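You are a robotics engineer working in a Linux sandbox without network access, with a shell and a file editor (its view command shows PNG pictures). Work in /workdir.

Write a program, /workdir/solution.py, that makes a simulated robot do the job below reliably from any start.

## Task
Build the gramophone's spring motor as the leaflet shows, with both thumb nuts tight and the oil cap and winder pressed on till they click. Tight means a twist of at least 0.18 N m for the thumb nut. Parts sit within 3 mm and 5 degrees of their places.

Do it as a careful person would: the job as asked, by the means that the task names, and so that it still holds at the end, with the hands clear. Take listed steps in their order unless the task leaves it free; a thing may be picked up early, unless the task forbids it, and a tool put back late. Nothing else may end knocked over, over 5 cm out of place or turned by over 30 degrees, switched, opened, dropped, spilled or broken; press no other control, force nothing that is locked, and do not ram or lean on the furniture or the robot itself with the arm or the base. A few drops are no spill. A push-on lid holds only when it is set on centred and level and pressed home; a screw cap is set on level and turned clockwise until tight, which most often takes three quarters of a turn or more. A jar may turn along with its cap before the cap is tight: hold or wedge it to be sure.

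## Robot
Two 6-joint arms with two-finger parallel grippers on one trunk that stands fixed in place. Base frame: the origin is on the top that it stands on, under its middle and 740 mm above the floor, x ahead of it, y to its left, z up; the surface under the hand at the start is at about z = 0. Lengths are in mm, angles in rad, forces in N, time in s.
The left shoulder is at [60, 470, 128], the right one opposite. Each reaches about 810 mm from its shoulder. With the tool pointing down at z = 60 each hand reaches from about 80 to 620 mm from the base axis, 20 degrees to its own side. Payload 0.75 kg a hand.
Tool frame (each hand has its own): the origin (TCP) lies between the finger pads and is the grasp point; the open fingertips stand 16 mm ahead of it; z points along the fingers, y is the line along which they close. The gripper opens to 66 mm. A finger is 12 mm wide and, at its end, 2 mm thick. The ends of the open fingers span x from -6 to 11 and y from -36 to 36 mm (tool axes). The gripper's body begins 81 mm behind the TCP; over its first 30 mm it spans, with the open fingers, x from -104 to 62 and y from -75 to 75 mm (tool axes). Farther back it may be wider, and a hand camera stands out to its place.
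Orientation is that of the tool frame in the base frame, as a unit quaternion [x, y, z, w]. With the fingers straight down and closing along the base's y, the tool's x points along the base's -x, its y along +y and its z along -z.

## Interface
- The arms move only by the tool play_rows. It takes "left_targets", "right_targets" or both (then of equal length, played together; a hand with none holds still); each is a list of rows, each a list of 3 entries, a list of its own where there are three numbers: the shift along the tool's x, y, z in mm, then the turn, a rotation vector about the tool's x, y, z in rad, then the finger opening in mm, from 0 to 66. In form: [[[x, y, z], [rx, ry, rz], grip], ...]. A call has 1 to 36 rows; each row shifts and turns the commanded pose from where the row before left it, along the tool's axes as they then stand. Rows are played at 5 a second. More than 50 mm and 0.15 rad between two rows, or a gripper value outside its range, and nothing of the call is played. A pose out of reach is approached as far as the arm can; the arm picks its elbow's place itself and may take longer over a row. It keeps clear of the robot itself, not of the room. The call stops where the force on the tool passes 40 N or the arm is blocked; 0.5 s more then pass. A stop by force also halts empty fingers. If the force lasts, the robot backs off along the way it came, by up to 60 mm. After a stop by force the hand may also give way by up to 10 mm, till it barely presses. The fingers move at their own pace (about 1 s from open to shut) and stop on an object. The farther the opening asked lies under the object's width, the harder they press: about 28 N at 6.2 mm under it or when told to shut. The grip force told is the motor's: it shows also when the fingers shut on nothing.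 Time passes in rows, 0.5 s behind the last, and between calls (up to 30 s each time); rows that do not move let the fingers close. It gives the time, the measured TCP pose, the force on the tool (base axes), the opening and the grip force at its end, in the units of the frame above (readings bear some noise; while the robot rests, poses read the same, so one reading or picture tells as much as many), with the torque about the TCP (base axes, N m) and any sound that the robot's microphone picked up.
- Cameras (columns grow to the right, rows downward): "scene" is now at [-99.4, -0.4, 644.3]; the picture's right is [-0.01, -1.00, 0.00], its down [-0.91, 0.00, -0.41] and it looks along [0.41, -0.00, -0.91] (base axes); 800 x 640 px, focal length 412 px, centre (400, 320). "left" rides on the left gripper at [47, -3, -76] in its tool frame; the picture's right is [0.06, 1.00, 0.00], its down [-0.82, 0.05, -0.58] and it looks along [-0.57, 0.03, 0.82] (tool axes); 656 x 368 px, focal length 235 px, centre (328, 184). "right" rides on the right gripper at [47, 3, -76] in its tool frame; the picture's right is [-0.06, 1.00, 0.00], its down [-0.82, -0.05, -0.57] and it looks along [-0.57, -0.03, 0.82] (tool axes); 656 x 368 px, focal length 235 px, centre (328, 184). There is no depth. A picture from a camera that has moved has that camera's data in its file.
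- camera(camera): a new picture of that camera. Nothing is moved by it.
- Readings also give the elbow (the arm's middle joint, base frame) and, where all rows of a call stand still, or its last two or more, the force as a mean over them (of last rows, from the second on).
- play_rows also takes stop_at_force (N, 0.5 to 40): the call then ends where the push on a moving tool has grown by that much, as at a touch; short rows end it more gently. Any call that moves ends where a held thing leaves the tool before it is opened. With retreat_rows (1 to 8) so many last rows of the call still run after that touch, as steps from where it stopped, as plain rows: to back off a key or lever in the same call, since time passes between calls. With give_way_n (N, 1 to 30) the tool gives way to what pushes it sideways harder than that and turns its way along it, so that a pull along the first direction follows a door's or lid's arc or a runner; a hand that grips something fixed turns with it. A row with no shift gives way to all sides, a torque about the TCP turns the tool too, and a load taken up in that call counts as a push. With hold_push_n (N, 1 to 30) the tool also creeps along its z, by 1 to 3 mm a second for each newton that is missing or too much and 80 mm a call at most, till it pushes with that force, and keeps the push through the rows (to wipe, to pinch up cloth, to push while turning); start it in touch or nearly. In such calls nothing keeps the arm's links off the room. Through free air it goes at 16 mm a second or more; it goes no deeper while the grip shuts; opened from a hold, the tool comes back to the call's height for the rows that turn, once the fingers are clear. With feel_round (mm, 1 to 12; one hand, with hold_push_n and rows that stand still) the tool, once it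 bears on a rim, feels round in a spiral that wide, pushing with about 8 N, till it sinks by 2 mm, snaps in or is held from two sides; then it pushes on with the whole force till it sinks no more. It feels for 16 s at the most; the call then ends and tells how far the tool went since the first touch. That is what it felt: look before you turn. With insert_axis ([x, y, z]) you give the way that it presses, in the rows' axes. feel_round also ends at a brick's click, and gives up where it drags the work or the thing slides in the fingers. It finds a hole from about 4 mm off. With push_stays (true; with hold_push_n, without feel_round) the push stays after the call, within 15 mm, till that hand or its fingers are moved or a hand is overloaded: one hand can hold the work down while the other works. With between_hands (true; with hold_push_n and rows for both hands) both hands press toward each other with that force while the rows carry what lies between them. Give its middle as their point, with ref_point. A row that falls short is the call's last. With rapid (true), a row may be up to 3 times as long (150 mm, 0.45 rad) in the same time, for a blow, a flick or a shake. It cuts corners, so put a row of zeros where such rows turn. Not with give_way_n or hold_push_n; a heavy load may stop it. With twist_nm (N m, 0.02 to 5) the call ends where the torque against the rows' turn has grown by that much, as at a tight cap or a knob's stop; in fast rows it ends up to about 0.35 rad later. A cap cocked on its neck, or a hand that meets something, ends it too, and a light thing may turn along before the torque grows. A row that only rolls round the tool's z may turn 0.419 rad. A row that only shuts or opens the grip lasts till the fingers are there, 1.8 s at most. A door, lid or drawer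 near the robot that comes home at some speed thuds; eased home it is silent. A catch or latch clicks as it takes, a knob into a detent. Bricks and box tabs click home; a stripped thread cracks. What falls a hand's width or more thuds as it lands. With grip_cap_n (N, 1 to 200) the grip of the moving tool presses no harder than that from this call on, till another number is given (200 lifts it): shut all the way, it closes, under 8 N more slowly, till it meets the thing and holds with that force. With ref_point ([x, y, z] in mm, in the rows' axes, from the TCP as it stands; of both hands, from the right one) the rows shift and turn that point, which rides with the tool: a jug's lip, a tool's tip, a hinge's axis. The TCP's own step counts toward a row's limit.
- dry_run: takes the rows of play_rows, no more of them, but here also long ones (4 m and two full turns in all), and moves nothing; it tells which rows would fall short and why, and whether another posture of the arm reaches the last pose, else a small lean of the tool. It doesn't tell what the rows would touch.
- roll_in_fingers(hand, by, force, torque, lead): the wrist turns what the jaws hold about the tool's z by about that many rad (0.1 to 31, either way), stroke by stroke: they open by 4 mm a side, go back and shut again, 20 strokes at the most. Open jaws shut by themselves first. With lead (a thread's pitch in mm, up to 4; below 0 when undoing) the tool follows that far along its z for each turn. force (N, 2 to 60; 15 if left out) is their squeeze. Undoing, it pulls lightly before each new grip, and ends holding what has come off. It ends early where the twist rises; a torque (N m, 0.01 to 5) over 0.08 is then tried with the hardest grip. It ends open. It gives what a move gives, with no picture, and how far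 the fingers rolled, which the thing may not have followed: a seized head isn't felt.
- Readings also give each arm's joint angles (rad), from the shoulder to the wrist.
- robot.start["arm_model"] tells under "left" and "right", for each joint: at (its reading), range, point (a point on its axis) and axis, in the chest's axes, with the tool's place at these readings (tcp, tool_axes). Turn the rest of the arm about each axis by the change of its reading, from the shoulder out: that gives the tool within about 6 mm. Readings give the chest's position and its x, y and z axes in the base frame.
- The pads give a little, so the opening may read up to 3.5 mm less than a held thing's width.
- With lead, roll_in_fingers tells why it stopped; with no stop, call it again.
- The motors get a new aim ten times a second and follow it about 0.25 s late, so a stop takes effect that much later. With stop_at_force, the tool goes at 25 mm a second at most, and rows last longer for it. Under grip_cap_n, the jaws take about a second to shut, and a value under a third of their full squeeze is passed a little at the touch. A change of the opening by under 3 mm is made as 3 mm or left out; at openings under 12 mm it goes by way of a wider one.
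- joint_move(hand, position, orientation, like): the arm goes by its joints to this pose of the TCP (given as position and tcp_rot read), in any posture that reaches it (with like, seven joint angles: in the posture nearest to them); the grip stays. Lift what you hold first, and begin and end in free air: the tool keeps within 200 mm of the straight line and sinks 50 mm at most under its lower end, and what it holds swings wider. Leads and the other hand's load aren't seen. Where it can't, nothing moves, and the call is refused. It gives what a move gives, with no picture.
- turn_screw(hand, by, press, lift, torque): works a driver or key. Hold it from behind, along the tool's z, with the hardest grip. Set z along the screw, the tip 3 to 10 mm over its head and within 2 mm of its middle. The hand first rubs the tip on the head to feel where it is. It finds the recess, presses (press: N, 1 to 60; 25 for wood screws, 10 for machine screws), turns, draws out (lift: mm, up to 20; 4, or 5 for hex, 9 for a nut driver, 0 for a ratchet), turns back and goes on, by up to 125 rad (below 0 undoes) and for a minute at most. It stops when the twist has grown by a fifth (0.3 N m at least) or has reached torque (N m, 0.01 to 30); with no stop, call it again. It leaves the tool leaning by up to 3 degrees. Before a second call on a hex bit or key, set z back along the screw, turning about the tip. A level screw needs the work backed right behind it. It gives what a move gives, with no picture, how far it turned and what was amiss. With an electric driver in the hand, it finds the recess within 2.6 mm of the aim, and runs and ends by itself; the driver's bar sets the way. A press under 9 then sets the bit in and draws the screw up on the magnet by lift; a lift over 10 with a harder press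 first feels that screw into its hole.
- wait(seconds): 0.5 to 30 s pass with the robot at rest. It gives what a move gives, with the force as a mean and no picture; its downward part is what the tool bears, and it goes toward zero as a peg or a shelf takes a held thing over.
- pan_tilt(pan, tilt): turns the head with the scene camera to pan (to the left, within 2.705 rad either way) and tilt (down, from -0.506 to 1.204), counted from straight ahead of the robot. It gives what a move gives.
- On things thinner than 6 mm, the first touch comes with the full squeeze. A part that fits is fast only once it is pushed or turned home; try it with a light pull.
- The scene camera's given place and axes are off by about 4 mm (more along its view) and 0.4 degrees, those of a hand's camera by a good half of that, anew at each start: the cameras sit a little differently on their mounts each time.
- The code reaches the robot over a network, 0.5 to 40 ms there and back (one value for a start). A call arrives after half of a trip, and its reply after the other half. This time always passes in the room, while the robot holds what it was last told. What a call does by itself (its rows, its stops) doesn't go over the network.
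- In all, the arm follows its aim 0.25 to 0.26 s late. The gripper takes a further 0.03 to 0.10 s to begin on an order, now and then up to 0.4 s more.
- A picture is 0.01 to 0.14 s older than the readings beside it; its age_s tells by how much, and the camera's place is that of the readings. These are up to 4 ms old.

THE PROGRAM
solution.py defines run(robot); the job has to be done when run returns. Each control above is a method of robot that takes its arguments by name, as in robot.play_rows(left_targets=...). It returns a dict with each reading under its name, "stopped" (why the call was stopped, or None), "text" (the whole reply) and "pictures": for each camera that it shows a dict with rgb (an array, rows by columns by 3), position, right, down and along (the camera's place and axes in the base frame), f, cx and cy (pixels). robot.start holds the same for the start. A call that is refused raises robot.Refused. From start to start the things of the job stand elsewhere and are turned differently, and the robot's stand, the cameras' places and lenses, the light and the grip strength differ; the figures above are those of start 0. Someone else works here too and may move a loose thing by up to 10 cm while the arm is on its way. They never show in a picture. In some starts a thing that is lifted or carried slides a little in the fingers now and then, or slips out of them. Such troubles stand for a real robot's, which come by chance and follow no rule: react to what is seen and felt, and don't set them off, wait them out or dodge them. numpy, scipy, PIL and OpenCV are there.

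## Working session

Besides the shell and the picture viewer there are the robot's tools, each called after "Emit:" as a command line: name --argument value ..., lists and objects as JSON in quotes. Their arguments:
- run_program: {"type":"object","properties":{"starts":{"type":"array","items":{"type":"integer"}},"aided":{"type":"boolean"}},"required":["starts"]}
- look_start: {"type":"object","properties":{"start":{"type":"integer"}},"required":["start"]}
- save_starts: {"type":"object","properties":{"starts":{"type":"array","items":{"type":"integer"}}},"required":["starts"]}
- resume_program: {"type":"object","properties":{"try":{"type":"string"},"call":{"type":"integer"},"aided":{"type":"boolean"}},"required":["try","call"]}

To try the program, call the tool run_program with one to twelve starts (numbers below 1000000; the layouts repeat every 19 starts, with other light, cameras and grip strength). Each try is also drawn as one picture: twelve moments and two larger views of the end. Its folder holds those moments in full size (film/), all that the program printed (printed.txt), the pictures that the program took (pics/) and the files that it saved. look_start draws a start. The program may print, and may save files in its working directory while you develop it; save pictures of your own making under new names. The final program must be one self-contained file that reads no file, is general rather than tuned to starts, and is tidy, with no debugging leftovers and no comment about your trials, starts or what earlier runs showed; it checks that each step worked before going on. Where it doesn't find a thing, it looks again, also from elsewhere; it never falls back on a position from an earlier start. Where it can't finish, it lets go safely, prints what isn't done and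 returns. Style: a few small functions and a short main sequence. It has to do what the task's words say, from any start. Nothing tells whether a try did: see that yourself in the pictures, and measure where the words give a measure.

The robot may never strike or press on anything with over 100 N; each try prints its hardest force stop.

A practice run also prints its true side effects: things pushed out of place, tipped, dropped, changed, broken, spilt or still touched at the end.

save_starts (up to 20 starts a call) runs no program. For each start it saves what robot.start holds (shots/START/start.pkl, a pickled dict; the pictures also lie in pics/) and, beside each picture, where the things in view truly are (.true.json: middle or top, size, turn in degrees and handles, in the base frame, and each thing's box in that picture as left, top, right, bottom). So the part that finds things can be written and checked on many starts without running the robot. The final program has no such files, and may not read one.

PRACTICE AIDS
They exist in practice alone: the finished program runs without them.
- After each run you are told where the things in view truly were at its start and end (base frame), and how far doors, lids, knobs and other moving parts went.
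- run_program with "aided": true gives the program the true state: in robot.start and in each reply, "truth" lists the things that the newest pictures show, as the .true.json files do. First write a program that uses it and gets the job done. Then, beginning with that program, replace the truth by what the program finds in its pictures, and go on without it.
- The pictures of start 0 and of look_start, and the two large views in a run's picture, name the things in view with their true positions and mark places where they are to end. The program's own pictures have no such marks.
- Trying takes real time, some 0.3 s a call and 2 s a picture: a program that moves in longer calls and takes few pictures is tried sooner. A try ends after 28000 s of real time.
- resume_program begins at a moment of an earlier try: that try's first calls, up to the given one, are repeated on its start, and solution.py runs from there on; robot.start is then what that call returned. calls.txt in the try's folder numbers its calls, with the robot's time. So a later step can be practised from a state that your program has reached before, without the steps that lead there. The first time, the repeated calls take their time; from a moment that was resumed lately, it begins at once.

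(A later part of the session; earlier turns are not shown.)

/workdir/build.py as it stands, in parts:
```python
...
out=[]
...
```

Emit:
run_program --starts '[164,165,166,167,168,169,170,171,172,173,174,175]'

```text
start 164: the program ran to its end; ended at 3998 s after 3431 calls; force stops 0; side effects: none; picture: runs/042_start164/film.png
truly, at the start (base frame, mm): fibre wheel middle [484.0, 301.0, 19.0], turned 157.0 degrees; spring barrel middle [93.0, 254.0, 13.0], turned -56.0 degrees; brass wheel middle [9.0, 250.0, 20.0], turned -20.0 degrees; ratchet middle [155.0, 329.0, 8.0], turned -138.0 degrees; governor middle [198.0, 428.0, 20.0], turned 38.0 degrees; motor bridge middle [287.0, -231.0, 27.0], turned -92.0 degrees; pillar middle [153.0, -301.0, 21.0], turned 100.0 degrees; rubber cushion middle [422.0, -291.0, 5.0], turned 156.0 degrees; pillar middle [81.0, -5.0, 21.0], turned -23.0 degrees; rubber cushion middle [390.0, 48.0, 5.0], turned 51.0 degrees; turntable hub middle [127.0, -161.0, 9.0], turned -4.0 degrees; thumb nut middle [313.0, 155.0, 7.0], turned 7.0 degrees; thumb nut middle [296.0, -63.0, 7.0], turned 76.0 degrees; oil cap middle [182.0, -140.0, 9.0], turned -54.0 degrees; winder middle [54.0, -247.0, 9.0], turned 123.0 degrees; leaflet middle [534.0, -1.0, 133.0], turned -95.0 degrees
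truly, at the end (base frame, mm): fibre wheel middle [200.0, 27.0, 37.0], turned 8.0 degrees; spring barrel middle [200.0, 95.0, 31.0], turned -72.0 degrees; brass wheel middle [200.0, 59.0, 38.0], turned -6.0 degrees; governor middle [201.0, 0.0, 38.0], turned -23.0 degrees; motor bridge middle [200.0, 51.0, 65.0], turned -90.0 degrees; pillar middle [200.0, -40.0, 39.0], turned 129.0 degrees; rubber cushion middle [200.0, 140.0, 82.0], turned -68.0 degrees; pillar middle [200.0, 140.0, 39.0], turned -38.0 degrees; rubber cushion middle [198.0, 154.0, 74.0], turned -116.0 degrees; turntable hub middle [105.0, -75.0, 9.0], turned -62.0 degrees; thumb nut middle [315.0, 74.0, 7.0], turned 18.0 degrees; thumb nut middle [316.0, 12.0, 7.0], turned 123.0 degrees; oil cap middle [104.0, -17.0, 9.0], turned -119.0 degrees; winder middle [106.0, 45.0, 9.0], turned -111.0 degrees; wheel board middle [280.0, 295.0, 13.0], turned -90.0 degrees; bridge rest middle [287.0, -231.0, 11.0], turned -92.0 degrees
Setback with the rubber cushion: stopped in row 2 (left hand): the held thing left the tool; the commanded pose is now the measured one
Setback with the rubber cushion: it isn't on its post
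Setback with the rubber cushion: stopped in row 4 (left hand): the held thing left the tool; the commanded pose is now the measured one
Setback with the rubber cushion: it isn't on its post
Setback with the rubber cushion: it isn't on its post
Setback with the rubber cushion: the winder isn't where it was seen
Setback with the rubber cushion: it can't be seen or got at
Setback with the rubber cushion: it can't be seen or got at
Setback with the rubber cushion: it can't be seen or got at
Stopped: rubber cushion on post 6: it can't be seen or got at
Not done: rubber cushion on post 6, thumb nut on post 1, thumb nut on post 6, winder on post 2, turntable hub on post 4, oil cap on post 5

start 165: the program ran to its end; ended at 1234 s after 999 calls; force stops 0; side effects: none; picture: runs/042_start165/film.png
truly, at the start (base frame, mm): fibre wheel middle [200.0, 299.0, 19.0], turned 86.0 degrees; spring barrel middle [321.0, -26.0, 13.0], turned -143.0 degrees; brass wheel middle [290.0, -170.0, 15.0], turned -134.0 degrees; ratchet middle [66.0, 64.0, 8.0], turned -62.0 degrees; governor middle [201.0, 155.0, 32.0], turned 12.0 degrees; motor bridge middle [281.0, -365.0, 27.0], turned -79.0 degrees; pillar middle [42.0, -221.0, 21.0], turned 98.0 degrees; rubber cushion middle [301.0, -97.0, 5.0], turned -108.0 degrees; pillar middle [376.0, -286.0, 21.0], turned 108.0 degrees; rubber cushion middle [84.0, -284.0, 5.0], turned 42.0 degrees; turntable hub middle [111.0, -205.0, 9.0], turned -77.0 degrees; thumb nut middle [177.0, -252.0, 7.0], turned -41.0 degrees; thumb nut middle [323.0, -179.0, 7.0], turned -177.0 degrees; oil cap middle [96.0, -42.0, 9.0], turned 175.0 degrees; winder middle [44.0, -86.0, 9.0], turned 96.0 degrees; bridge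 rest middle [281.0, -365.0, 11.0], turned -79.0 degrees
truly, at the end (base frame, mm): fibre wheel middle [200.0, -124.0, 37.0], turned 121.0 degrees; spring barrel middle [200.0, -56.0, 31.0], turned -113.0 degrees; brass wheel middle [200.0, -92.0, 38.0], turned 178.0 degrees; governor middle [198.0, -151.0, 38.0], turned 43.0 degrees; motor bridge middle [200.0, -100.0, 64.0], turned -90.0 degrees; pillar middle [200.0, -10.0, 39.0], turned 98.0 degrees; pillar middle [200.0, -191.0, 39.0], turned 138.0 degrees; rubber cushion middle [200.0, -190.0, 73.0], turned 41.0 degrees; turntable hub middle [200.0, -123.0, 77.0], turned -2.0 degrees; thumb nut middle [200.0, -190.0, 84.0], turned -46.0 degrees; thumb nut middle [200.0, -10.0, 84.0], turned -155.0 degrees; oil cap middle [200.0, -153.0, 78.0], turned -51.0 degrees; winder middle [200.0, -55.0, 89.0], turned 89.0 degrees; bridge rest middle [281.0, -365.0, 11.0], turned -79.0 degrees; mug middle [570.0, -630.0, 48.0], turned -78.0 degrees; wheel board middle [199.0, 109.0, 13.0], turned -96.0 degrees
The spring motor is built.

start 166: the program ran to its end; ended at 1235 s after 911 calls; force stops 0; side effects: none; picture: runs/042_start166/film.png
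truly, at the start (base frame, mm): fibre wheel middle [9.0, 198.0, 19.0], turned -161.0 degrees; spring barrel middle [61.0, 276.0, 13.0], turned -99.0 degrees; brass wheel middle [115.0, 198.0, 20.0], turned -53.0 degrees; ratchet middle [75.0, 130.0, 8.0], turned -21.0 degrees; governor middle [334.0, 334.0, 20.0], turned 83.0 degrees; motor bridge middle [325.0, -280.0, 27.0], turned -93.0 degrees; pillar middle [245.0, -310.0, 21.0], turned 168.0 degrees; rubber cushion middle [362.0, 12.0, 5.0], turned 89.0 degrees; pillar middle [130.0, -334.0, 21.0], turned 19.0 degrees; rubber cushion middle [64.0, -161.0, 5.0], turned 112.0 degrees; turntable hub middle [142.0, -287.0, 9.0], turned 118.0 degrees; thumb nut middle [196.0, -397.0, 7.0], turned 21.0 degrees; thumb nut middle [244.0, -152.0, 7.0], turned -61.0 degrees; oil cap middle [125.0, -192.0, 9.0], turned -135.0 degrees; winder middle [334.0, -51.0, 9.0], turned -48.0 degrees; bridge rest middle [325.0, -280.0, 11.0], turned -93.0 degrees
truly, at the end (base frame, mm): fibre wheel middle [200.0, -24.0, 37.0], turned -145.0 degrees; spring barrel middle [200.0, 45.0, 31.0], turned -100.0 degrees; brass wheel middle [200.0, 9.0, 38.0], turned -68.0 degrees; governor middle [199.0, -51.0, 38.0], turned 23.0 degrees; motor bridge middle [200.0, 0.0, 64.0], turned -90.0 degrees; pillar middle [200.0, 90.0, 39.0], turned -157.0 degrees; pillar middle [200.0, -90.0, 39.0], turned 55.0 degrees; rubber cushion middle [200.0, -90.0, 73.0], turned 111.0 degrees; turntable hub middle [200.0, -23.0, 77.0], turned 149.0 degrees; thumb nut middle [200.0, -90.0, 84.0], turned 58.0 degrees; thumb nut middle [200.0, 90.0, 84.0], turned -141.0 degrees; oil cap middle [200.0, -53.0, 78.0], turned -119.0 degrees; winder middle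 [200.0, 45.0, 89.0], turned 91.0 degrees; bridge rest middle [325.0, -280.0, 11.0], turned -93.0 degrees; wheel board middle [280.0, 245.0, 13.0], turned -90.0 degrees; mug middle [570.0, -530.0, 48.0], turned -78.0 degrees
The spring motor is built.

start 167: the program ran to its end; ended at 1144 s after 939 calls; force stops 0; side effects: none; picture: runs/042_start167/film.png
truly, at the start (base frame, mm): fibre wheel middle [82.0, 141.0, 19.0], turned -162.0 degrees; spring barrel middle [193.0, 183.0, 13.0], turned -133.0 degrees; brass wheel middle [304.0, 328.0, 32.0], turned -154.0 degrees; ratchet middle [288.0, 152.0, 8.0], turned -124.0 degrees; governor middle [66.0, 277.0, 20.0], turned 55.0 degrees; motor bridge middle [295.0, -276.0, 27.0], turned -90.0 degrees; pillar middle [108.0, -343.0, 21.0], turned 92.0 degrees; rubber cushion middle [360.0, -245.0, 5.0], turned 114.0 degrees; pillar middle [20.0, -102.0, 21.0], turned -94.0 degrees; rubber cushion middle [284.0, -127.0, 5.0], turned -23.0 degrees; turntable hub middle [373.0, -46.0, 9.0], turned -51.0 degrees; thumb nut middle [102.0, -97.0, 7.0], turned -60.0 degrees; thumb nut middle [325.0, 12.0, 7.0], turned 76.0 degrees; oil cap middle [19.0, -198.0, 9.0], turned -49.0 degrees; winder middle [326.0, 80.0, 9.0], turned 161.0 degrees; bridge rest middle [295.0, -276.0, 11.0], turned -90.0 degrees
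truly, at the end (base frame, mm): fibre wheel middle [200.0, -23.0, 37.0], turned -163.0 degrees; spring barrel middle [200.0, 45.0, 31.0], turned -164.0 degrees; brass wheel middle [200.0, 9.0, 38.0], turned 146.0 degrees; governor middle [197.0, -52.0, 38.0], turned 69.0 degrees; motor bridge middle [200.0, 0.0, 64.0], turned -90.0 degrees; pillar middle [200.0, -90.0, 39.0], turned 113.0 degrees; pillar middle [200.0, 90.0, 39.0], turned -113.0 degrees; turntable hub middle [200.0, -22.0, 77.0], turned -107.0 degrees; thumb nut middle [200.0, -90.0, 84.0], turned -22.0 degrees; thumb nut middle [200.0, 90.0, 84.0], turned 20.0 degrees; oil cap middle [200.0, -53.0, 78.0], turned -64.0 degrees; winder middle [200.0, 45.0, 89.0], turned 90.0 degrees; bridge rest middle [295.0, -276.0, 11.0], turned -90.0 degrees; wheel board middle [322.0, 264.0, 13.0], turned -88.0 degrees; mug middle [570.0, -530.0, 48.0], turned -78.0 degrees
The spring motor is built.

start 168: the program ran to its end; ended at 1030 s after 935 calls; force stops 0; side effects: none; picture: runs/042_start168/film.png
truly, at the start (base frame, mm): fibre wheel middle [135.0, 237.0, 19.0], turned -161.0 degrees; spring barrel middle [182.0, 360.0, 13.0], turned -177.0 degrees; brass wheel middle [91.0, 133.0, 20.0], turned -153.0 degrees; ratchet middle [197.0, 186.0, 8.0], turned 119.0 degrees; governor middle [9.0, 205.0, 20.0], turned -172.0 degrees; motor bridge middle [254.0, -301.0, 27.0], turned -98.0 degrees; pillar middle [88.0, -275.0, 21.0], turned 33.0 degrees; rubber cushion middle [336.0, -47.0, 5.0], turned 87.0 degrees; pillar middle [2.0, -106.0, 21.0], turned 1.0 degrees; rubber cushion middle [337.0, -6.0, 5.0], turned -92.0 degrees; turntable hub middle [121.0, -199.0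, 9.0], turned -85.0 degrees; thumb nut middle [156.0, -321.0, 7.0], turned 19.0 degrees; thumb nut middle [43.0, -195.0, 7.0], turned -83.0 degrees; oil cap middle [319.0, 72.0, 9.0], turned 82.0 degrees; winder middle [354.0, -267.0, 9.0], turned 74.0 degrees; leaflet middle [494.0, 49.0, 133.0], turned -93.0 degrees
truly, at the end (base frame, mm): fibre wheel middle [200.0, -24.0, 37.0], turned -173.0 degrees; spring barrel middle [201.0, 45.0, 31.0], turned 136.0 degrees; brass wheel middle [200.0, 9.0, 38.0], turned -153.0 degrees; governor middle [201.0, -56.0, 38.0], turned -157.0 degrees; motor bridge middle [201.0, 0.0, 64.0], turned -90.0 degrees; pillar middle [200.0, -91.0, 39.0], turned 49.0 degrees; rubber cushion middle [200.0, -90.0, 73.0], turned 86.0 degrees; pillar middle [201.0, 90.0, 39.0], turned 22.0 degrees; turntable hub middle [200.0, -23.0, 77.0], turned -72.0 degrees; thumb nut middle [200.0, -90.0, 84.0], turned 26.0 degrees; thumb nut middle [201.0, 90.0, 84.0], turned -158.0 degrees; oil cap middle [200.0, -53.0, 78.0], turned 54.0 degrees; winder middle [201.0, 45.0, 89.0], turned 90.0 degrees; bridge rest middle [254.0, -301.0, 11.0], turned -98.0 degrees; wheel board middle [280.0, 245.0, 13.0], turned -90.0 degrees; mug middle [570.0, -530.0, 48.0], turned -78.0 degrees
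The spring motor is built.

start 169: the program ran to its end; ended at 1307 s after 1060 calls; force stops 0; side effects: none; picture: runs/042_start169/film.png
truly, at the start (base frame, mm): fibre wheel middle [111.0, 309.0, 19.0], turned -115.0 degrees; spring barrel middle [33.0, 219.0, 13.0], turned -122.0 degrees; brass wheel middle [314.0, 298.0, 20.0], turned 116.0 degrees; ratchet middle [93.0, 112.0, 8.0], turned 127.0 degrees; governor middle [364.0, 141.0, 20.0], turned -172.0 degrees; motor bridge middle [285.0, -265.0, 27.0], turned -90.0 degrees; pillar middle [53.0, -110.0, 21.0], turned 36.0 degrees; rubber cushion middle [148.0, -254.0, 5.0], turned -90.0 degrees; pillar middle [112.0, -206.0, 21.0], turned -12.0 degrees; rubber cushion middle [88.0, -248.0, 5.0], turned 59.0 degrees; turntable hub middle [291.0, 95.0, 9.0], turned -112.0 degrees; thumb nut middle [358.0, -42.0, 7.0], turned -8.0 degrees; thumb nut middle [9.0, -237.0, 7.0], turned 131.0 degrees; oil cap middle [308.0, 47.0, 9.0], turned 49.0 degrees; winder middle [95.0, -2.0, 9.0], turned -11.0 degrees; leaflet middle [507.0, -17.0, 133.0], turned -89.0 degrees
truly, at the end (base frame, mm): fibre wheel middle [200.0, -23.0, 37.0], turned -133.0 degrees; spring barrel middle [200.0, 45.0, 31.0], turned -122.0 degrees; brass wheel middle [200.0, 9.0, 38.0], turned 130.0 degrees; governor middle [201.0, -56.0, 38.0], turned -159.0 degrees; motor bridge middle [201.0, 0.0, 64.0], turned -90.0 degrees; pillar middle [200.0, 90.0, 39.0], turned 22.0 degrees; rubber cushion middle [200.0, -90.0, 73.0], turned -73.0 degrees; pillar middle [200.0, -90.0, 39.0], turned 4.0 degrees; turntable hub middle [200.0, -23.0, 77.0], turned -165.0 degrees; thumb nut middle [200.0,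 90.0, 84.0], turned -91.0 degrees; thumb nut middle [200.0, -90.0, 84.0], turned 88.0 degrees; oil cap middle [200.0, -53.0, 78.0], turned 19.0 degrees; winder middle [200.0, 45.0, 89.0], turned 90.0 degrees; bridge rest middle [285.0, -265.0, 11.0], turned -90.0 degrees; wheel board middle [219.0, 239.0, 13.0], turned -115.0 degrees; mug middle [570.0, -530.0, 48.0], turned -78.0 degrees
Setback with the brass wheel: the brass wheel isn't where it was seen
Setback with the winder: the hands can't meet
The spring motor is built.

start 170: the program ran to its end; ended at 1172 s after 941 calls; force stops 0; side effects: none; picture: runs/042_start170/film.png
truly, at the start (base frame, mm): fibre wheel middle [260.0, 401.0, 19.0], turned 73.0 degrees; spring barrel middle [164.0, 239.0, 13.0], turned -33.0 degrees; brass wheel middle [352.0, 100.0, 20.0], turned -40.0 degrees; ratchet middle [101.0, 167.0, 8.0], turned 103.0 degrees; governor middle [304.0, 268.0, 32.0], turned -148.0 degrees; motor bridge middle [305.0, -275.0, 27.0], turned -85.0 degrees; pillar middle [378.0, 6.0, 21.0], turned 81.0 degrees; rubber cushion middle [313.0, 35.0, 5.0], turned -32.0 degrees; pillar middle [318.0, -67.0, 21.0], turned -55.0 degrees; rubber cushion middle [175.0, -250.0, 5.0], turned 49.0 degrees; turntable hub middle [25.0, -122.0, 9.0], turned -45.0 degrees; thumb nut middle [76.0, -303.0, 7.0], turned 180.0 degrees; thumb nut middle [55.0, -255.0, 7.0], turned -165.0 degrees; oil cap middle [128.0, -298.0, 9.0], turned -170.0 degrees; winder middle [169.0, -176.0, 9.0], turned -32.0 degrees; wheel board middle [274.0, 229.0, 13.0], turned -85.0 degrees
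truly, at the end (base frame, mm): fibre wheel middle [200.0, -23.0, 37.0], turned -2.0 degrees; spring barrel middle [200.0, 45.0, 31.0], turned -16.0 degrees; brass wheel middle [200.0, 9.0, 38.0], turned -85.0 degrees; governor middle [199.0, -56.0, 38.0], turned 158.0 degrees; motor bridge middle [201.0, -1.0, 64.0], turned -90.0 degrees; pillar middle [200.0, -90.0, 39.0], turned 112.0 degrees; pillar middle [200.0, 89.0, 39.0], turned -23.0 degrees; rubber cushion middle [200.0, -90.0, 73.0], turned 69.0 degrees; turntable hub middle [200.0, -23.0, 77.0], turned 75.0 degrees; thumb nut middle [200.0, -90.0, 84.0], turned -174.0 degrees; thumb nut middle [200.0, 90.0, 84.0], turned 114.0 degrees; oil cap middle [200.0, -53.0, 78.0], turned -141.0 degrees; winder middle [200.0, 45.0, 89.0], turned 90.0 degrees; bridge rest middle [305.0, -275.0, 11.0], turned -85.0 degrees; wheel board middle [274.0, 229.0, 13.0], turned -85.0 degrees; mug middle [570.0, -530.0, 48.0], turned -78.0 degrees
Setback with the spring barrel: the spring barrel isn't where it was seen
The spring motor is built.

start 171: the program ran to its end; ended at 1105 s after 972 calls; force stops 0; side effects: none; picture: runs/042_start171/film.png
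truly, at the start (base frame, mm): fibre wheel middle [18.0, 273.0, 19.0], turned 120.0 degrees; spring barrel middle [96.0, 95.0, 13.0], turned -15.0 degrees; brass wheel middle [282.0, 345.0, 20.0], turned -173.0 degrees; ratchet middle [161.0, 238.0, 8.0], turned -18.0 degrees; governor middle [363.0, 176.0, 20.0], turned 136.0 degrees; motor bridge middle [266.0, -258.0, 27.0], turned -87.0 degrees; pillar middle [89.0, -235.0, 21.0], turned -4.0 degrees; rubber cushion middle [197.0, -339.0, 5.0], turned -19.0 degrees; pillar middle [131.0, -220.0, 21.0], turned -170.0 degrees; rubber cushion middle [387.0, -223.0, 5.0], turned -20.0 degrees; turntable hub middle [312.0, 86.0, 9.0], turned -33.0 degrees; thumb nut middle [136.0, -349.0, 7.0], turned -10.0 degrees; thumb nut middle [391.0, -22.0, 7.0], turned 88.0 degrees; oil cap middle [131.0, -309.0, 9.0], turned -166.0 degrees; winder middle [138.0, -161.0, 9.0], turned -103.0 degrees; wheel board middle [280.0, 245.0, 13.0], turned -90.0 degrees
truly, at the end (base frame, mm): fibre wheel middle [200.0, -23.0, 37.0], turned 135.0 degrees; spring barrel middle [200.0, 45.0, 31.0], turned -45.0 degrees; brass wheel middle [200.0, 9.0, 38.0], turned 128.0 degrees; governor middle [197.0, -53.0, 38.0], turned 80.0 degrees; motor bridge middle [200.0, 0.0, 64.0], turned -90.0 degrees; pillar middle [200.0, -90.0, 39.0], turned -4.0 degrees; rubber cushion middle [200.0, -90.0, 73.0], turned 21.0 degrees; pillar middle [200.0, 90.0, 39.0], turned 177.0 degrees; turntable hub middle [200.0, -23.0, 77.0], turned -64.0 degrees; thumb nut middle [200.0, -90.0, 84.0], turned -5.0 degrees; thumb nut middle [200.0, 90.0, 84.0], turned -39.0 degrees; oil cap middle [200.0, -53.0, 78.0], turned -136.0 degrees; winder middle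 [200.0, 45.0, 89.0], turned 90.0 degrees; bridge rest middle [266.0, -258.0, 11.0], turned -87.0 degrees; wheel board middle [280.0, 245.0, 13.0], turned -90.0 degrees; mug middle [570.0, -530.0, 48.0], turned -78.0 degrees
Setback with the ratchet: stopped in row 3 (left hand): the held thing left the tool; the commanded pose is now the measured one
The spring motor is built.

start 172: the program ran to its end; ended at 1077 s after 894 calls; force stops 0; side effects: none; picture: runs/042_start172/film.png
truly, at the start (base frame, mm): fibre wheel middle [207.0, 266.0, 19.0], turned 59.0 degrees; spring barrel middle [100.0, 314.0, 13.0], turned -39.0 degrees; brass wheel middle [39.0, 133.0, 20.0], turned -128.0 degrees; ratchet middle [109.0, 132.0, 8.0], turned -93.0 degrees; governor middle [291.0, 275.0, 20.0], turned -69.0 degrees; motor bridge middle [286.0, -266.0, 27.0], turned -90.0 degrees; pillar middle [126.0, -191.0, 21.0], turned -102.0 degrees; rubber cushion middle [187.0, -285.0, 5.0], turned 7.0 degrees; pillar middle [111.0, 43.0, 21.0], turned -89.0 degrees; rubber cushion middle [349.0, -171.0, 5.0], turned 4.0 degrees; turntable hub middle [204.0, 147.0, 9.0], turned 96.0 degrees; thumb nut middle [130.0, -279.0, 7.0], turned -105.0 degrees; thumb nut middle [305.0, -114.0, 7.0], turned -9.0 degrees; oil cap middle [74.0, -272.0, 9.0], turned -8.0 degrees; winder middle [213.0, -183.0, 9.0], turned 73.0 degrees; leaflet middle [498.0, -88.0, 133.0], turned -92.0 degrees
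truly, at the end (base frame, mm): fibre wheel middle [200.0, -23.0, 37.0], turned 30.0 degrees; spring barrel middle [200.0, 45.0, 31.0], turned -52.0 degrees; brass wheel middle [200.0, 9.0, 38.0], turned -130.0 degrees; governor middle [203.0, -54.0, 38.0], turned -112.0 degrees; motor bridge middle [200.0, 1.0, 64.0], turned -90.0 degrees; pillar middle [200.0, -89.0, 39.0], turned -86.0 degrees; rubber cushion middle [200.0, -89.0, 73.0], turned 24.0 degrees; pillar middle [200.0, 91.0, 39.0], turned -81.0 degrees; turntable hub middle [200.0, -22.0, 77.0], turned 78.0 degrees; thumb nut middle [200.0, -90.0, 84.0], turned -77.0 degrees; thumb nut middle [200.0, 90.0, 84.0], turned -61.0 degrees; oil cap middle [200.0, -53.0, 78.0], turned -15.0 degrees; winder middle [200.0, 45.0, 89.0], turned 90.0 degrees; bridge rest middle [286.0, -266.0, 11.0], turned -90.0 degrees; wheel board middle [334.0, 243.0, 13.0], turned -89.0 degrees; mug middle [570.0, -530.0, 48.0], turned -78.0 degrees
The spring motor is built.

start 173: the program ran to its end; ended at 1179 s after 1006 calls; force stops 0; side effects: none; picture: runs/042_start173/film.png
truly, at the start (base frame, mm): fibre wheel middle [84.0, 312.0, 19.0], turned 46.0 degrees; spring barrel middle [197.0, 275.0, 13.0], turned -99.0 degrees; brass wheel middle [277.0, 318.0, 32.0], turned -138.0 degrees; ratchet middle [455.0, 390.0, 8.0], turned 3.0 degrees; governor middle [354.0, 220.0, 20.0], turned -93.0 degrees; motor bridge middle [298.0, -146.0, 27.0], turned -89.0 degrees; pillar middle [-4.0, -249.0, 21.0], turned 155.0 degrees; rubber cushion middle [176.0, -301.0, 5.0], turned -150.0 degrees; pillar middle [109.0, -151.0, 21.0], turned -140.0 degrees; rubber cushion middle [380.0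, -154.0, 5.0], turned 127.0 degrees; turntable hub middle [326.0, 86.0, 9.0], turned 43.0 degrees; thumb nut middle [68.0, -196.0, 7.0], turned -67.0 degrees; thumb nut middle [131.0, -237.0, 7.0], turned -16.0 degrees; oil cap middle [108.0, 100.0, 9.0], turned 64.0 degrees; winder middle [36.0, 159.0, 9.0], turned -53.0 degrees; bridge rest middle [298.0, -146.0, 11.0], turned -89.0 degrees
truly, at the end (base frame, mm): fibre wheel middle [200.0, 77.0, 37.0], turned 31.0 degrees; spring barrel middle [200.0, 144.0, 31.0], turned 170.0 degrees; brass wheel middle [200.0, 108.0, 38.0], turned 163.0 degrees; governor middle [202.0, 45.0, 38.0], turned -140.0 degrees; motor bridge middle [200.0, 100.0, 64.0], turned -90.0 degrees; pillar middle [200.0, 9.0, 39.0], turned 157.0 degrees; rubber cushion middle [200.0, 9.0, 73.0], turned 111.0 degrees; pillar middle [200.0, 190.0, 39.0], turned 179.0 degrees; turntable hub middle [200.0, 77.0, 77.0], turned 13.0 degrees; thumb nut middle [200.0, 190.0, 84.0], turned -149.0 degrees; thumb nut middle [200.0, 10.0, 84.0], turned -23.0 degrees; oil cap middle [200.0, 47.0, 78.0], turned -12.0 degrees; winder middle [200.0, 145.0, 89.0], turned 90.0 degrees; wheel board middle [280.0, 345.0, 13.0], turned -90.0 degrees; mug middle [570.0, -430.0, 48.0], turned -78.0 degrees; bridge rest middle [298.0, -146.0, 11.0], turned -89.0 degrees
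The spring motor is built.

start 174: the program ran to its end; ended at 1083 s after 912 calls; force stops 0; side effects: none; picture: runs/042_start174/film.png
truly, at the start (base frame, mm): fibre wheel middle [58.0, 160.0, 19.0], turned -75.0 degrees; spring barrel middle [194.0, 241.0, 13.0], turned -173.0 degrees; brass wheel middle [351.0, 278.0, 20.0], turned 28.0 degrees; ratchet middle [85.0, 89.0, 8.0], turned -50.0 degrees; governor middle [313.0, 138.0, 9.0], turned 162.0 degrees; motor bridge middle [336.0, -248.0, 27.0], turned -92.0 degrees; pillar middle [91.0, 28.0, 21.0], turned 110.0 degrees; rubber cushion middle [232.0, -237.0, 5.0], turned 50.0 degrees; pillar middle [48.0, -255.0, 21.0], turned -111.0 degrees; rubber cushion middle [161.0, -354.0, 5.0], turned 92.0 degrees; turntable hub middle [147.0, 350.0, 9.0], turned 74.0 degrees; thumb nut middle [315.0, -1.0, 7.0], turned 102.0 degrees; thumb nut middle [187.0, -303.0, 7.0], turned -76.0 degrees; oil cap middle [293.0, 56.0, 9.0], turned 125.0 degrees; winder middle [168.0, -183.0, 9.0], turned 171.0 degrees; wheel board middle [280.0, 245.0, 13.0], turned -90.0 degrees
truly, at the end (base frame, mm): fibre wheel middle [200.0, -23.0, 37.0], turned -75.0 degrees; spring barrel middle [200.0, 45.0, 31.0], turned 141.0 degrees; brass wheel middle [200.0, 9.0, 38.0], turned -33.0 degrees; governor middle [203.0, -52.0, 38.0], turned -67.0 degrees; motor bridge middle [200.0, 0.0, 64.0], turned -90.0 degrees; pillar middle [200.0, 90.0, 39.0], turned 157.0 degrees; pillar middle [200.0, -90.0, 39.0], turned -112.0 degrees; rubber cushion middle [200.0, -90.0, 73.0], turned 157.0 degrees; turntable hub middle [200.0, -23.0, 77.0], turned 29.0 degrees; thumb nut middle [200.0,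 90.0, 84.0], turned 54.0 degrees; thumb nut middle [200.0, -90.0, 84.0], turned -55.0 degrees; oil cap middle [200.0, -53.0, 78.0], turned 66.0 degrees; winder middle [200.0, 45.0, 89.0], turned 90.0 degrees; wheel board middle [280.0, 245.0, 13.0], turned -90.0 degrees; bridge rest middle [336.0, -248.0, 11.0], turned -92.0 degrees; mug middle [570.0, -530.0, 48.0], turned -78.0 degrees
The spring motor is built.

start 175: the program ran to its end; ended at 1152 s after 926 calls; force stops 0; side effects: none; picture: runs/042_start175/film.png
truly, at the start (base frame, mm): fibre wheel middle [57.0, 289.0, 19.0], turned 77.0 degrees; spring barrel middle [150.0, 250.0, 13.0], turned -134.0 degrees; brass wheel middle [290.0, 173.0, 32.0], turned 109.0 degrees; ratchet middle [100.0, -31.0, 8.0], turned 42.0 degrees; governor middle [51.0, 219.0, 20.0], turned -154.0 degrees; motor bridge middle [195.0, -251.0, 27.0], turned -99.0 degrees; pillar middle [398.0, -46.0, 21.0], turned -158.0 degrees; rubber cushion middle [390.0, 60.0, 5.0], turned 130.0 degrees; pillar middle [98.0, -172.0, 21.0], turned 179.0 degrees; rubber cushion middle [18.0, -191.0, 5.0], turned 11.0 degrees; turntable hub middle [328.0, -53.0, 9.0], turned -63.0 degrees; thumb nut middle [104.0, -234.0, 7.0], turned -142.0 degrees; thumb nut middle [80.0, -114.0, 7.0], turned -27.0 degrees; oil cap middle [341.0, 36.0, 9.0], turned -46.0 degrees; winder middle [34.0, -281.0, 9.0], turned -142.0 degrees; bridge rest middle [195.0, -251.0, 11.0], turned -99.0 degrees
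truly, at the end (base frame, mm): fibre wheel middle [200.0, -22.0, 37.0], turned 78.0 degrees; spring barrel middle [200.0, 45.0, 31.0], turned -178.0 degrees; brass wheel middle [200.0, 9.0, 38.0], turned 65.0 degrees; governor middle [201.0, -55.0, 38.0], turned -150.0 degrees; motor bridge middle [200.0, 0.0, 64.0], turned -90.0 degrees; pillar middle [200.0, 90.0, 39.0], turned 148.0 degrees; pillar middle [200.0, -89.0, 39.0], turned -164.0 degrees; rubber cushion middle [200.0, -90.0, 73.0], turned -5.0 degrees; turntable hub middle [200.0, -23.0, 77.0], turned -32.0 degrees; thumb nut middle [200.0, -90.0, 84.0], turned -149.0 degrees; thumb nut middle [200.0, 90.0, 84.0], turned -137.0 degrees; oil cap middle [200.0, -53.0, 78.0], turned -76.0 degrees; winder middle [200.0, 45.0, 89.0], turned 90.0 degrees; wheel board middle [283.0, 238.0, 13.0], turned -73.0 degrees; bridge rest middle [195.0, -251.0, 11.0], turned -99.0 degrees; mug middle [570.0, -530.0, 48.0], turned -78.0 degrees
Setback with the spring barrel: the spring barrel isn't where it was seen
The spring motor is built.
```

```bash
cd /workdir; ls runs/042_start164/pics/*.png | sed 's/.*\///;s/.png//' | sort -n | tr '\n' ' ' | cut -c1-2500; ls runs/042_start164/film
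```

```text
000_left 000_right 000_scene 006_left 013_right 014_scene 020_left 028_left 036_left 044_left 052_left 060_left 068_left 081_right 089_right 097_right 105_right 113_right 121_right 129_right 137_scene 143_left 146_left 150_left 160_left 164_left 173_left 179_scene 185_left 187_left 189_left 198_left 202_left 211_left 217_scene 222_left 225_left 231_left 240_left 243_left 250_left 256_scene 261_left 264_left 266_left 274_left 282_left 289_left 295_scene 300_left 302_left 304_left 313_left 322_left 330_left 335_scene 355_left 357_left 359_left 378_scene 383_left 385_left 387_left 396_left 401_left 409_left 415_scene 420_right 422_right 425_right 433_right 452_right 458_right 463_scene 468_right 470_right 472_right 480_right 484_right 492_right 497_scene 502_left 504_left 515_left 524_left 529_left 548_scene 553_left 554_left 567_scene 572_left 574_left 582_left 585_left 593_left 611_scene 616_left 617_left 630_scene 635_left 637_left 645_left 653_left 656_left 663_left 676_scene 681_right 683_right 689_right 716_scene 721_left 723_left 729_left 737_left 741_left 747_left 753_scene 758_left 767_right 776_left 786_right 795_left 804_right 813_left 823_right 832_left 841_right 846_scene 851_left 864_scene 869_right 878_left 887_right 896_left 906_right 915_left 924_right 933_left 943_right 952_left 961_right 966_scene 971_right 973_right 976_right 1002_scene 1007_left 1016_right 1025_left 1034_right 1044_left 1053_right 1062_left 1071_right 1080_left 1089_right 1095_scene 1100_right 1102_right 1107_right 1133_scene 1138_left 1147_right 1156_left 1165_right 1174_left 1184_right 1193_left 1202_right 1211_left 1220_right 1225_scene 1230_left 1232_left 1237_left 1263_scene 1268_left 1277_left 1286_right 1295_left 1304_right 1313_left 1323_right 1332_left 1341_right 1350_left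 1359_right 1364_scene 1369_right 1371_right 1373_right 1399_scene 1404_left 1413_left 1422_right 1431_left 1440_right 1449_left 1459_right 1468_left 1477_right 1486_left 1495_right 1504_left 1513_right 1518_scene 1527_scene 1532_left 1541_right 1550_left 1559_right 1568_left 1577_right 1586_left 1596_right 1605_left 1614_right 1623_left 1632_right 1637_scene 1642_right 1644_right 1649_right 1675_scene 1680_left 1689_left 1698_right 1707_left 1716_right 1725_left 1734_right 1743_left 1753_right 1762_left 1771_right 1776_scene 1781_left 1783_left 1790_left 1816_scene 1821_left 1830_left 1839_left 1848_left 1857_right 1866_left 1875_right 1884_left 1893_right 1903_left 1912_right 1921_left 1930_ri
00_0s.png
01_193s.png
02_629s.png
03_1068s.png
04_1446s.png
05_1907s.png
06_2333s.png
07_2606s.png
08_2943s.png
09_3294s.png
10_3668s.png
11_3998s.png
```

View /workdir/runs/042_start164/film.png

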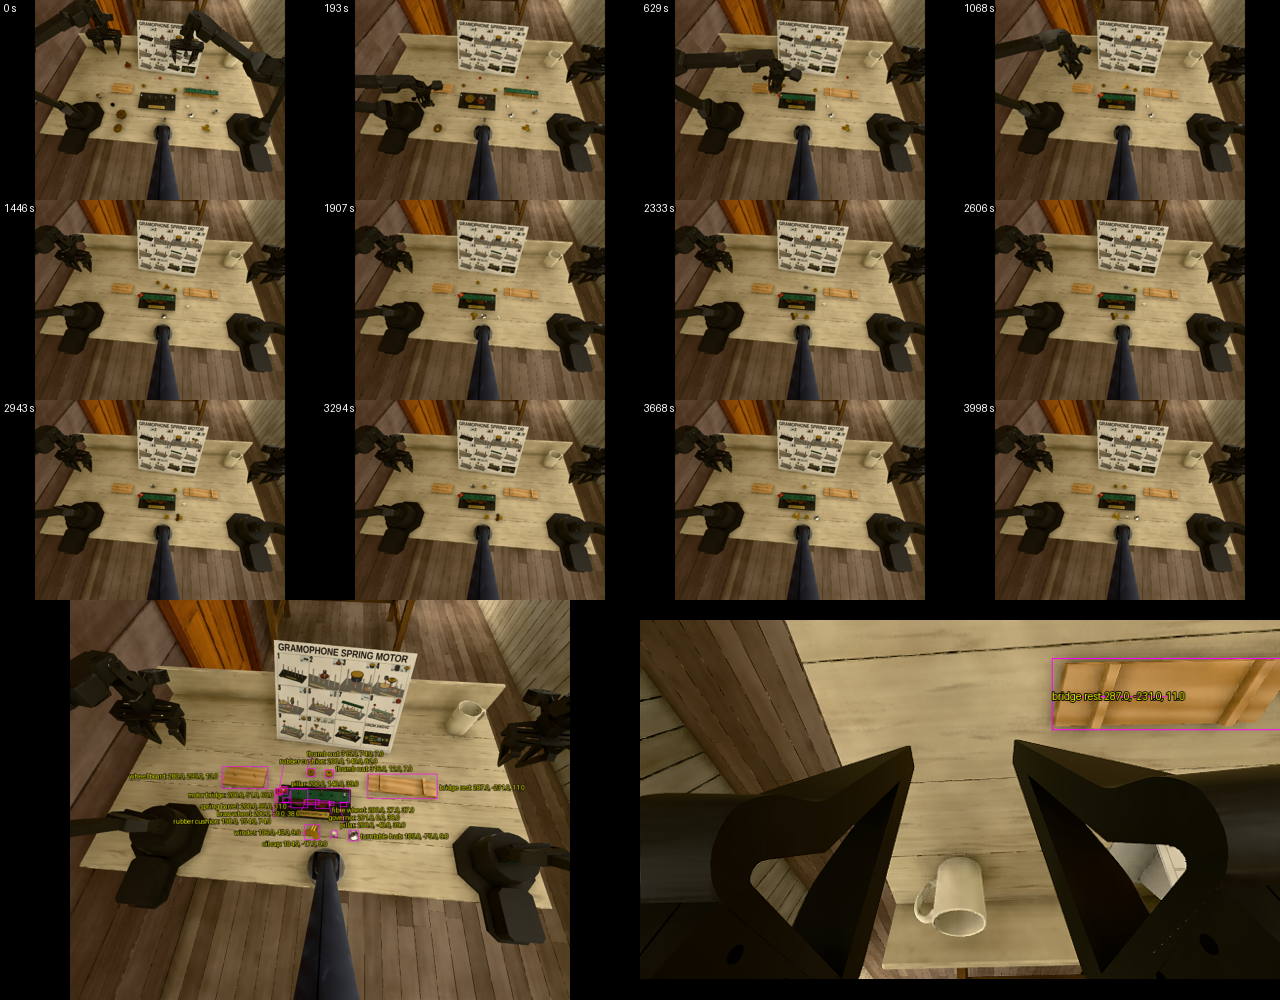

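```bash
cd /workdir && cat > g4.py <<'E'
import sys,glob,cv2,numpy as np
run=sys.argv[1];cols=int(sys.argv[2]);out=[]
for i in sys.argv[3:]:
    f=glob.glob(f'runs/{run}/pics/{int(i):03d}_*.png')[0]
    t=cv2.resize(cv2.imread(f)[40:230,228:428],None,fx=1.5,fy=1.5,interpolation=cv2.INTER_CUBIC);t=np.uint8(255*(t/255.)**0.65)
    cv2.putText(t,i,(4,16),0,.6,(0,255,255),2);out.append(t)
while len(out)%cols: out.append(out[0]*0)
cv2.imwrite('w/m.png',np.vstack([np.hstack(out[i:i+cols]) for i in range(0,len(out),cols)]))
E
python3 g4.py 042_start164 5 502 504 515 524 529 553 554 572 574 582 585 593 616 617 635 637 645 653 656 663 721 729 737 741 747; sed -n 470,640p runs/042_start164/calls.txt | awk '{printf "%s:%s:%s ", $1,$2,substr($4,1,4)}'
```

```text
470:471.2:play 471:471.9:play 472:472.6:play 473:473.4:play 474:473.4:came 475:475.7:play 476:476.8:play 477:478.1:play 478:478.2:dry_ 479:480.3:play 480:481.0:join 481:481.9:play 482:481.9:came 483:483.1:play 484:484.4:play 485:501.1:play 486:501.8:join 487:501.8:came 488:503.4:play 489:504.1:join 490:505.1:play 491:506.0:play 492:506.9:play 493:507.6:join 494:508.5:play 495:509.2:play 496:509.9:play 497:510.0:dry_ 498:513.7:play 499:514.4:join 500:515.1:play 501:515.9:join 502:516.8:play 503:517.5:play 504:518.2:play 505:518.2:came 506:519.9:dry_ 507:523.7:play 508:524.4:join 509:525.3:play 510:525.3:came 511:525.4:came 512:526.3:join 513:527.2:play 514:528.1:play 515:528.8:play 516:528.9:dry_ 517:532.6:play 518:533.3:join 519:534.0:play 520:534.7:join 521:535.6:play 522:536.4:play 523:537.1:play 524:537.1:came 525:539.0:dry_ 526:541.7:play 527:542.4:join 528:543.6:play 529:543.6:came 530:545.1:play 531:545.1:came 532:546.4:play 533:548.5:play 534:549.3:join 535:550.0:play 536:550.7:play 537:551.4:play 538:552.1:play 539:552.1:came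 540:553.2:play 541:553.9:play 542:553.9:came 543:555.8:play 544:556.9:play 545:558.2:play 546:558.3:dry_ 547:560.4:play 548:561.1:join 549:562.0:play 550:562.0:came 551:563.4:play 552:564.1:play 553:565.7:play 554:566.4:join 555:567.1:join 556:568.0:play 557:569.0:play 558:569.9:play 559:569.9:dry_ 560:573.6:play 561:574.4:join 562:575.1:play 563:575.8:join 564:576.5:play 565:577.2:play 566:577.9:play 567:578.0:came 568:580.2:dry_ 569:583.9:play 570:584.6:join 571:585.5:play 572:585.5:came 573:585.6:came 574:586.5:join 575:587.4:play 576:588.5:play 577:589.2:play 578:589.3:dry_ 579:593.0:play 580:593.7:join 581:594.5:play 582:595.2:join 583:595.9:play 584:596.6:play 585:597.3:play 586:597.3:came 587:599.3:dry_ 588:603.0:play 589:603.7:join 590:604.8:play 591:604.9:came 592:606.3:play 593:606.3:came 594:607.6:play 595:609.8:play 596:610.5:join 597:611.2:play 598:611.9:play 599:612.6:play 600:613.3:play 601:613.4:came 602:615.3:play 603:616.4:play 604:617.7:play 605:617.8:dry_ 606:619.1:play 607:619.8:join 608:620.7:play 609:620.7:came 610:621.9:play 611:623.7:play 612:623.7:came 613:625.5:play 614:626.2:join 615:627.1:play 616:628.0:play 617:629.0:play 618:629.0:came 619:629.9:join 620:630.8:play 621:631.5:play 622:632.2:play 623:632.3:dry_ 624:636.0:play 625:636.7:join 626:637.5:play 627:638.2:join 628:638.9:play 629:639.6:play 630:640.3:play 631:640.3:came 632:642.3:dry_ 633:645.6:play 634:646.3:join 635:647.4:play 636:647.4:came 637:648.9:play 638:648.9:came 639:650.4:play 640:652.5:play 
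```

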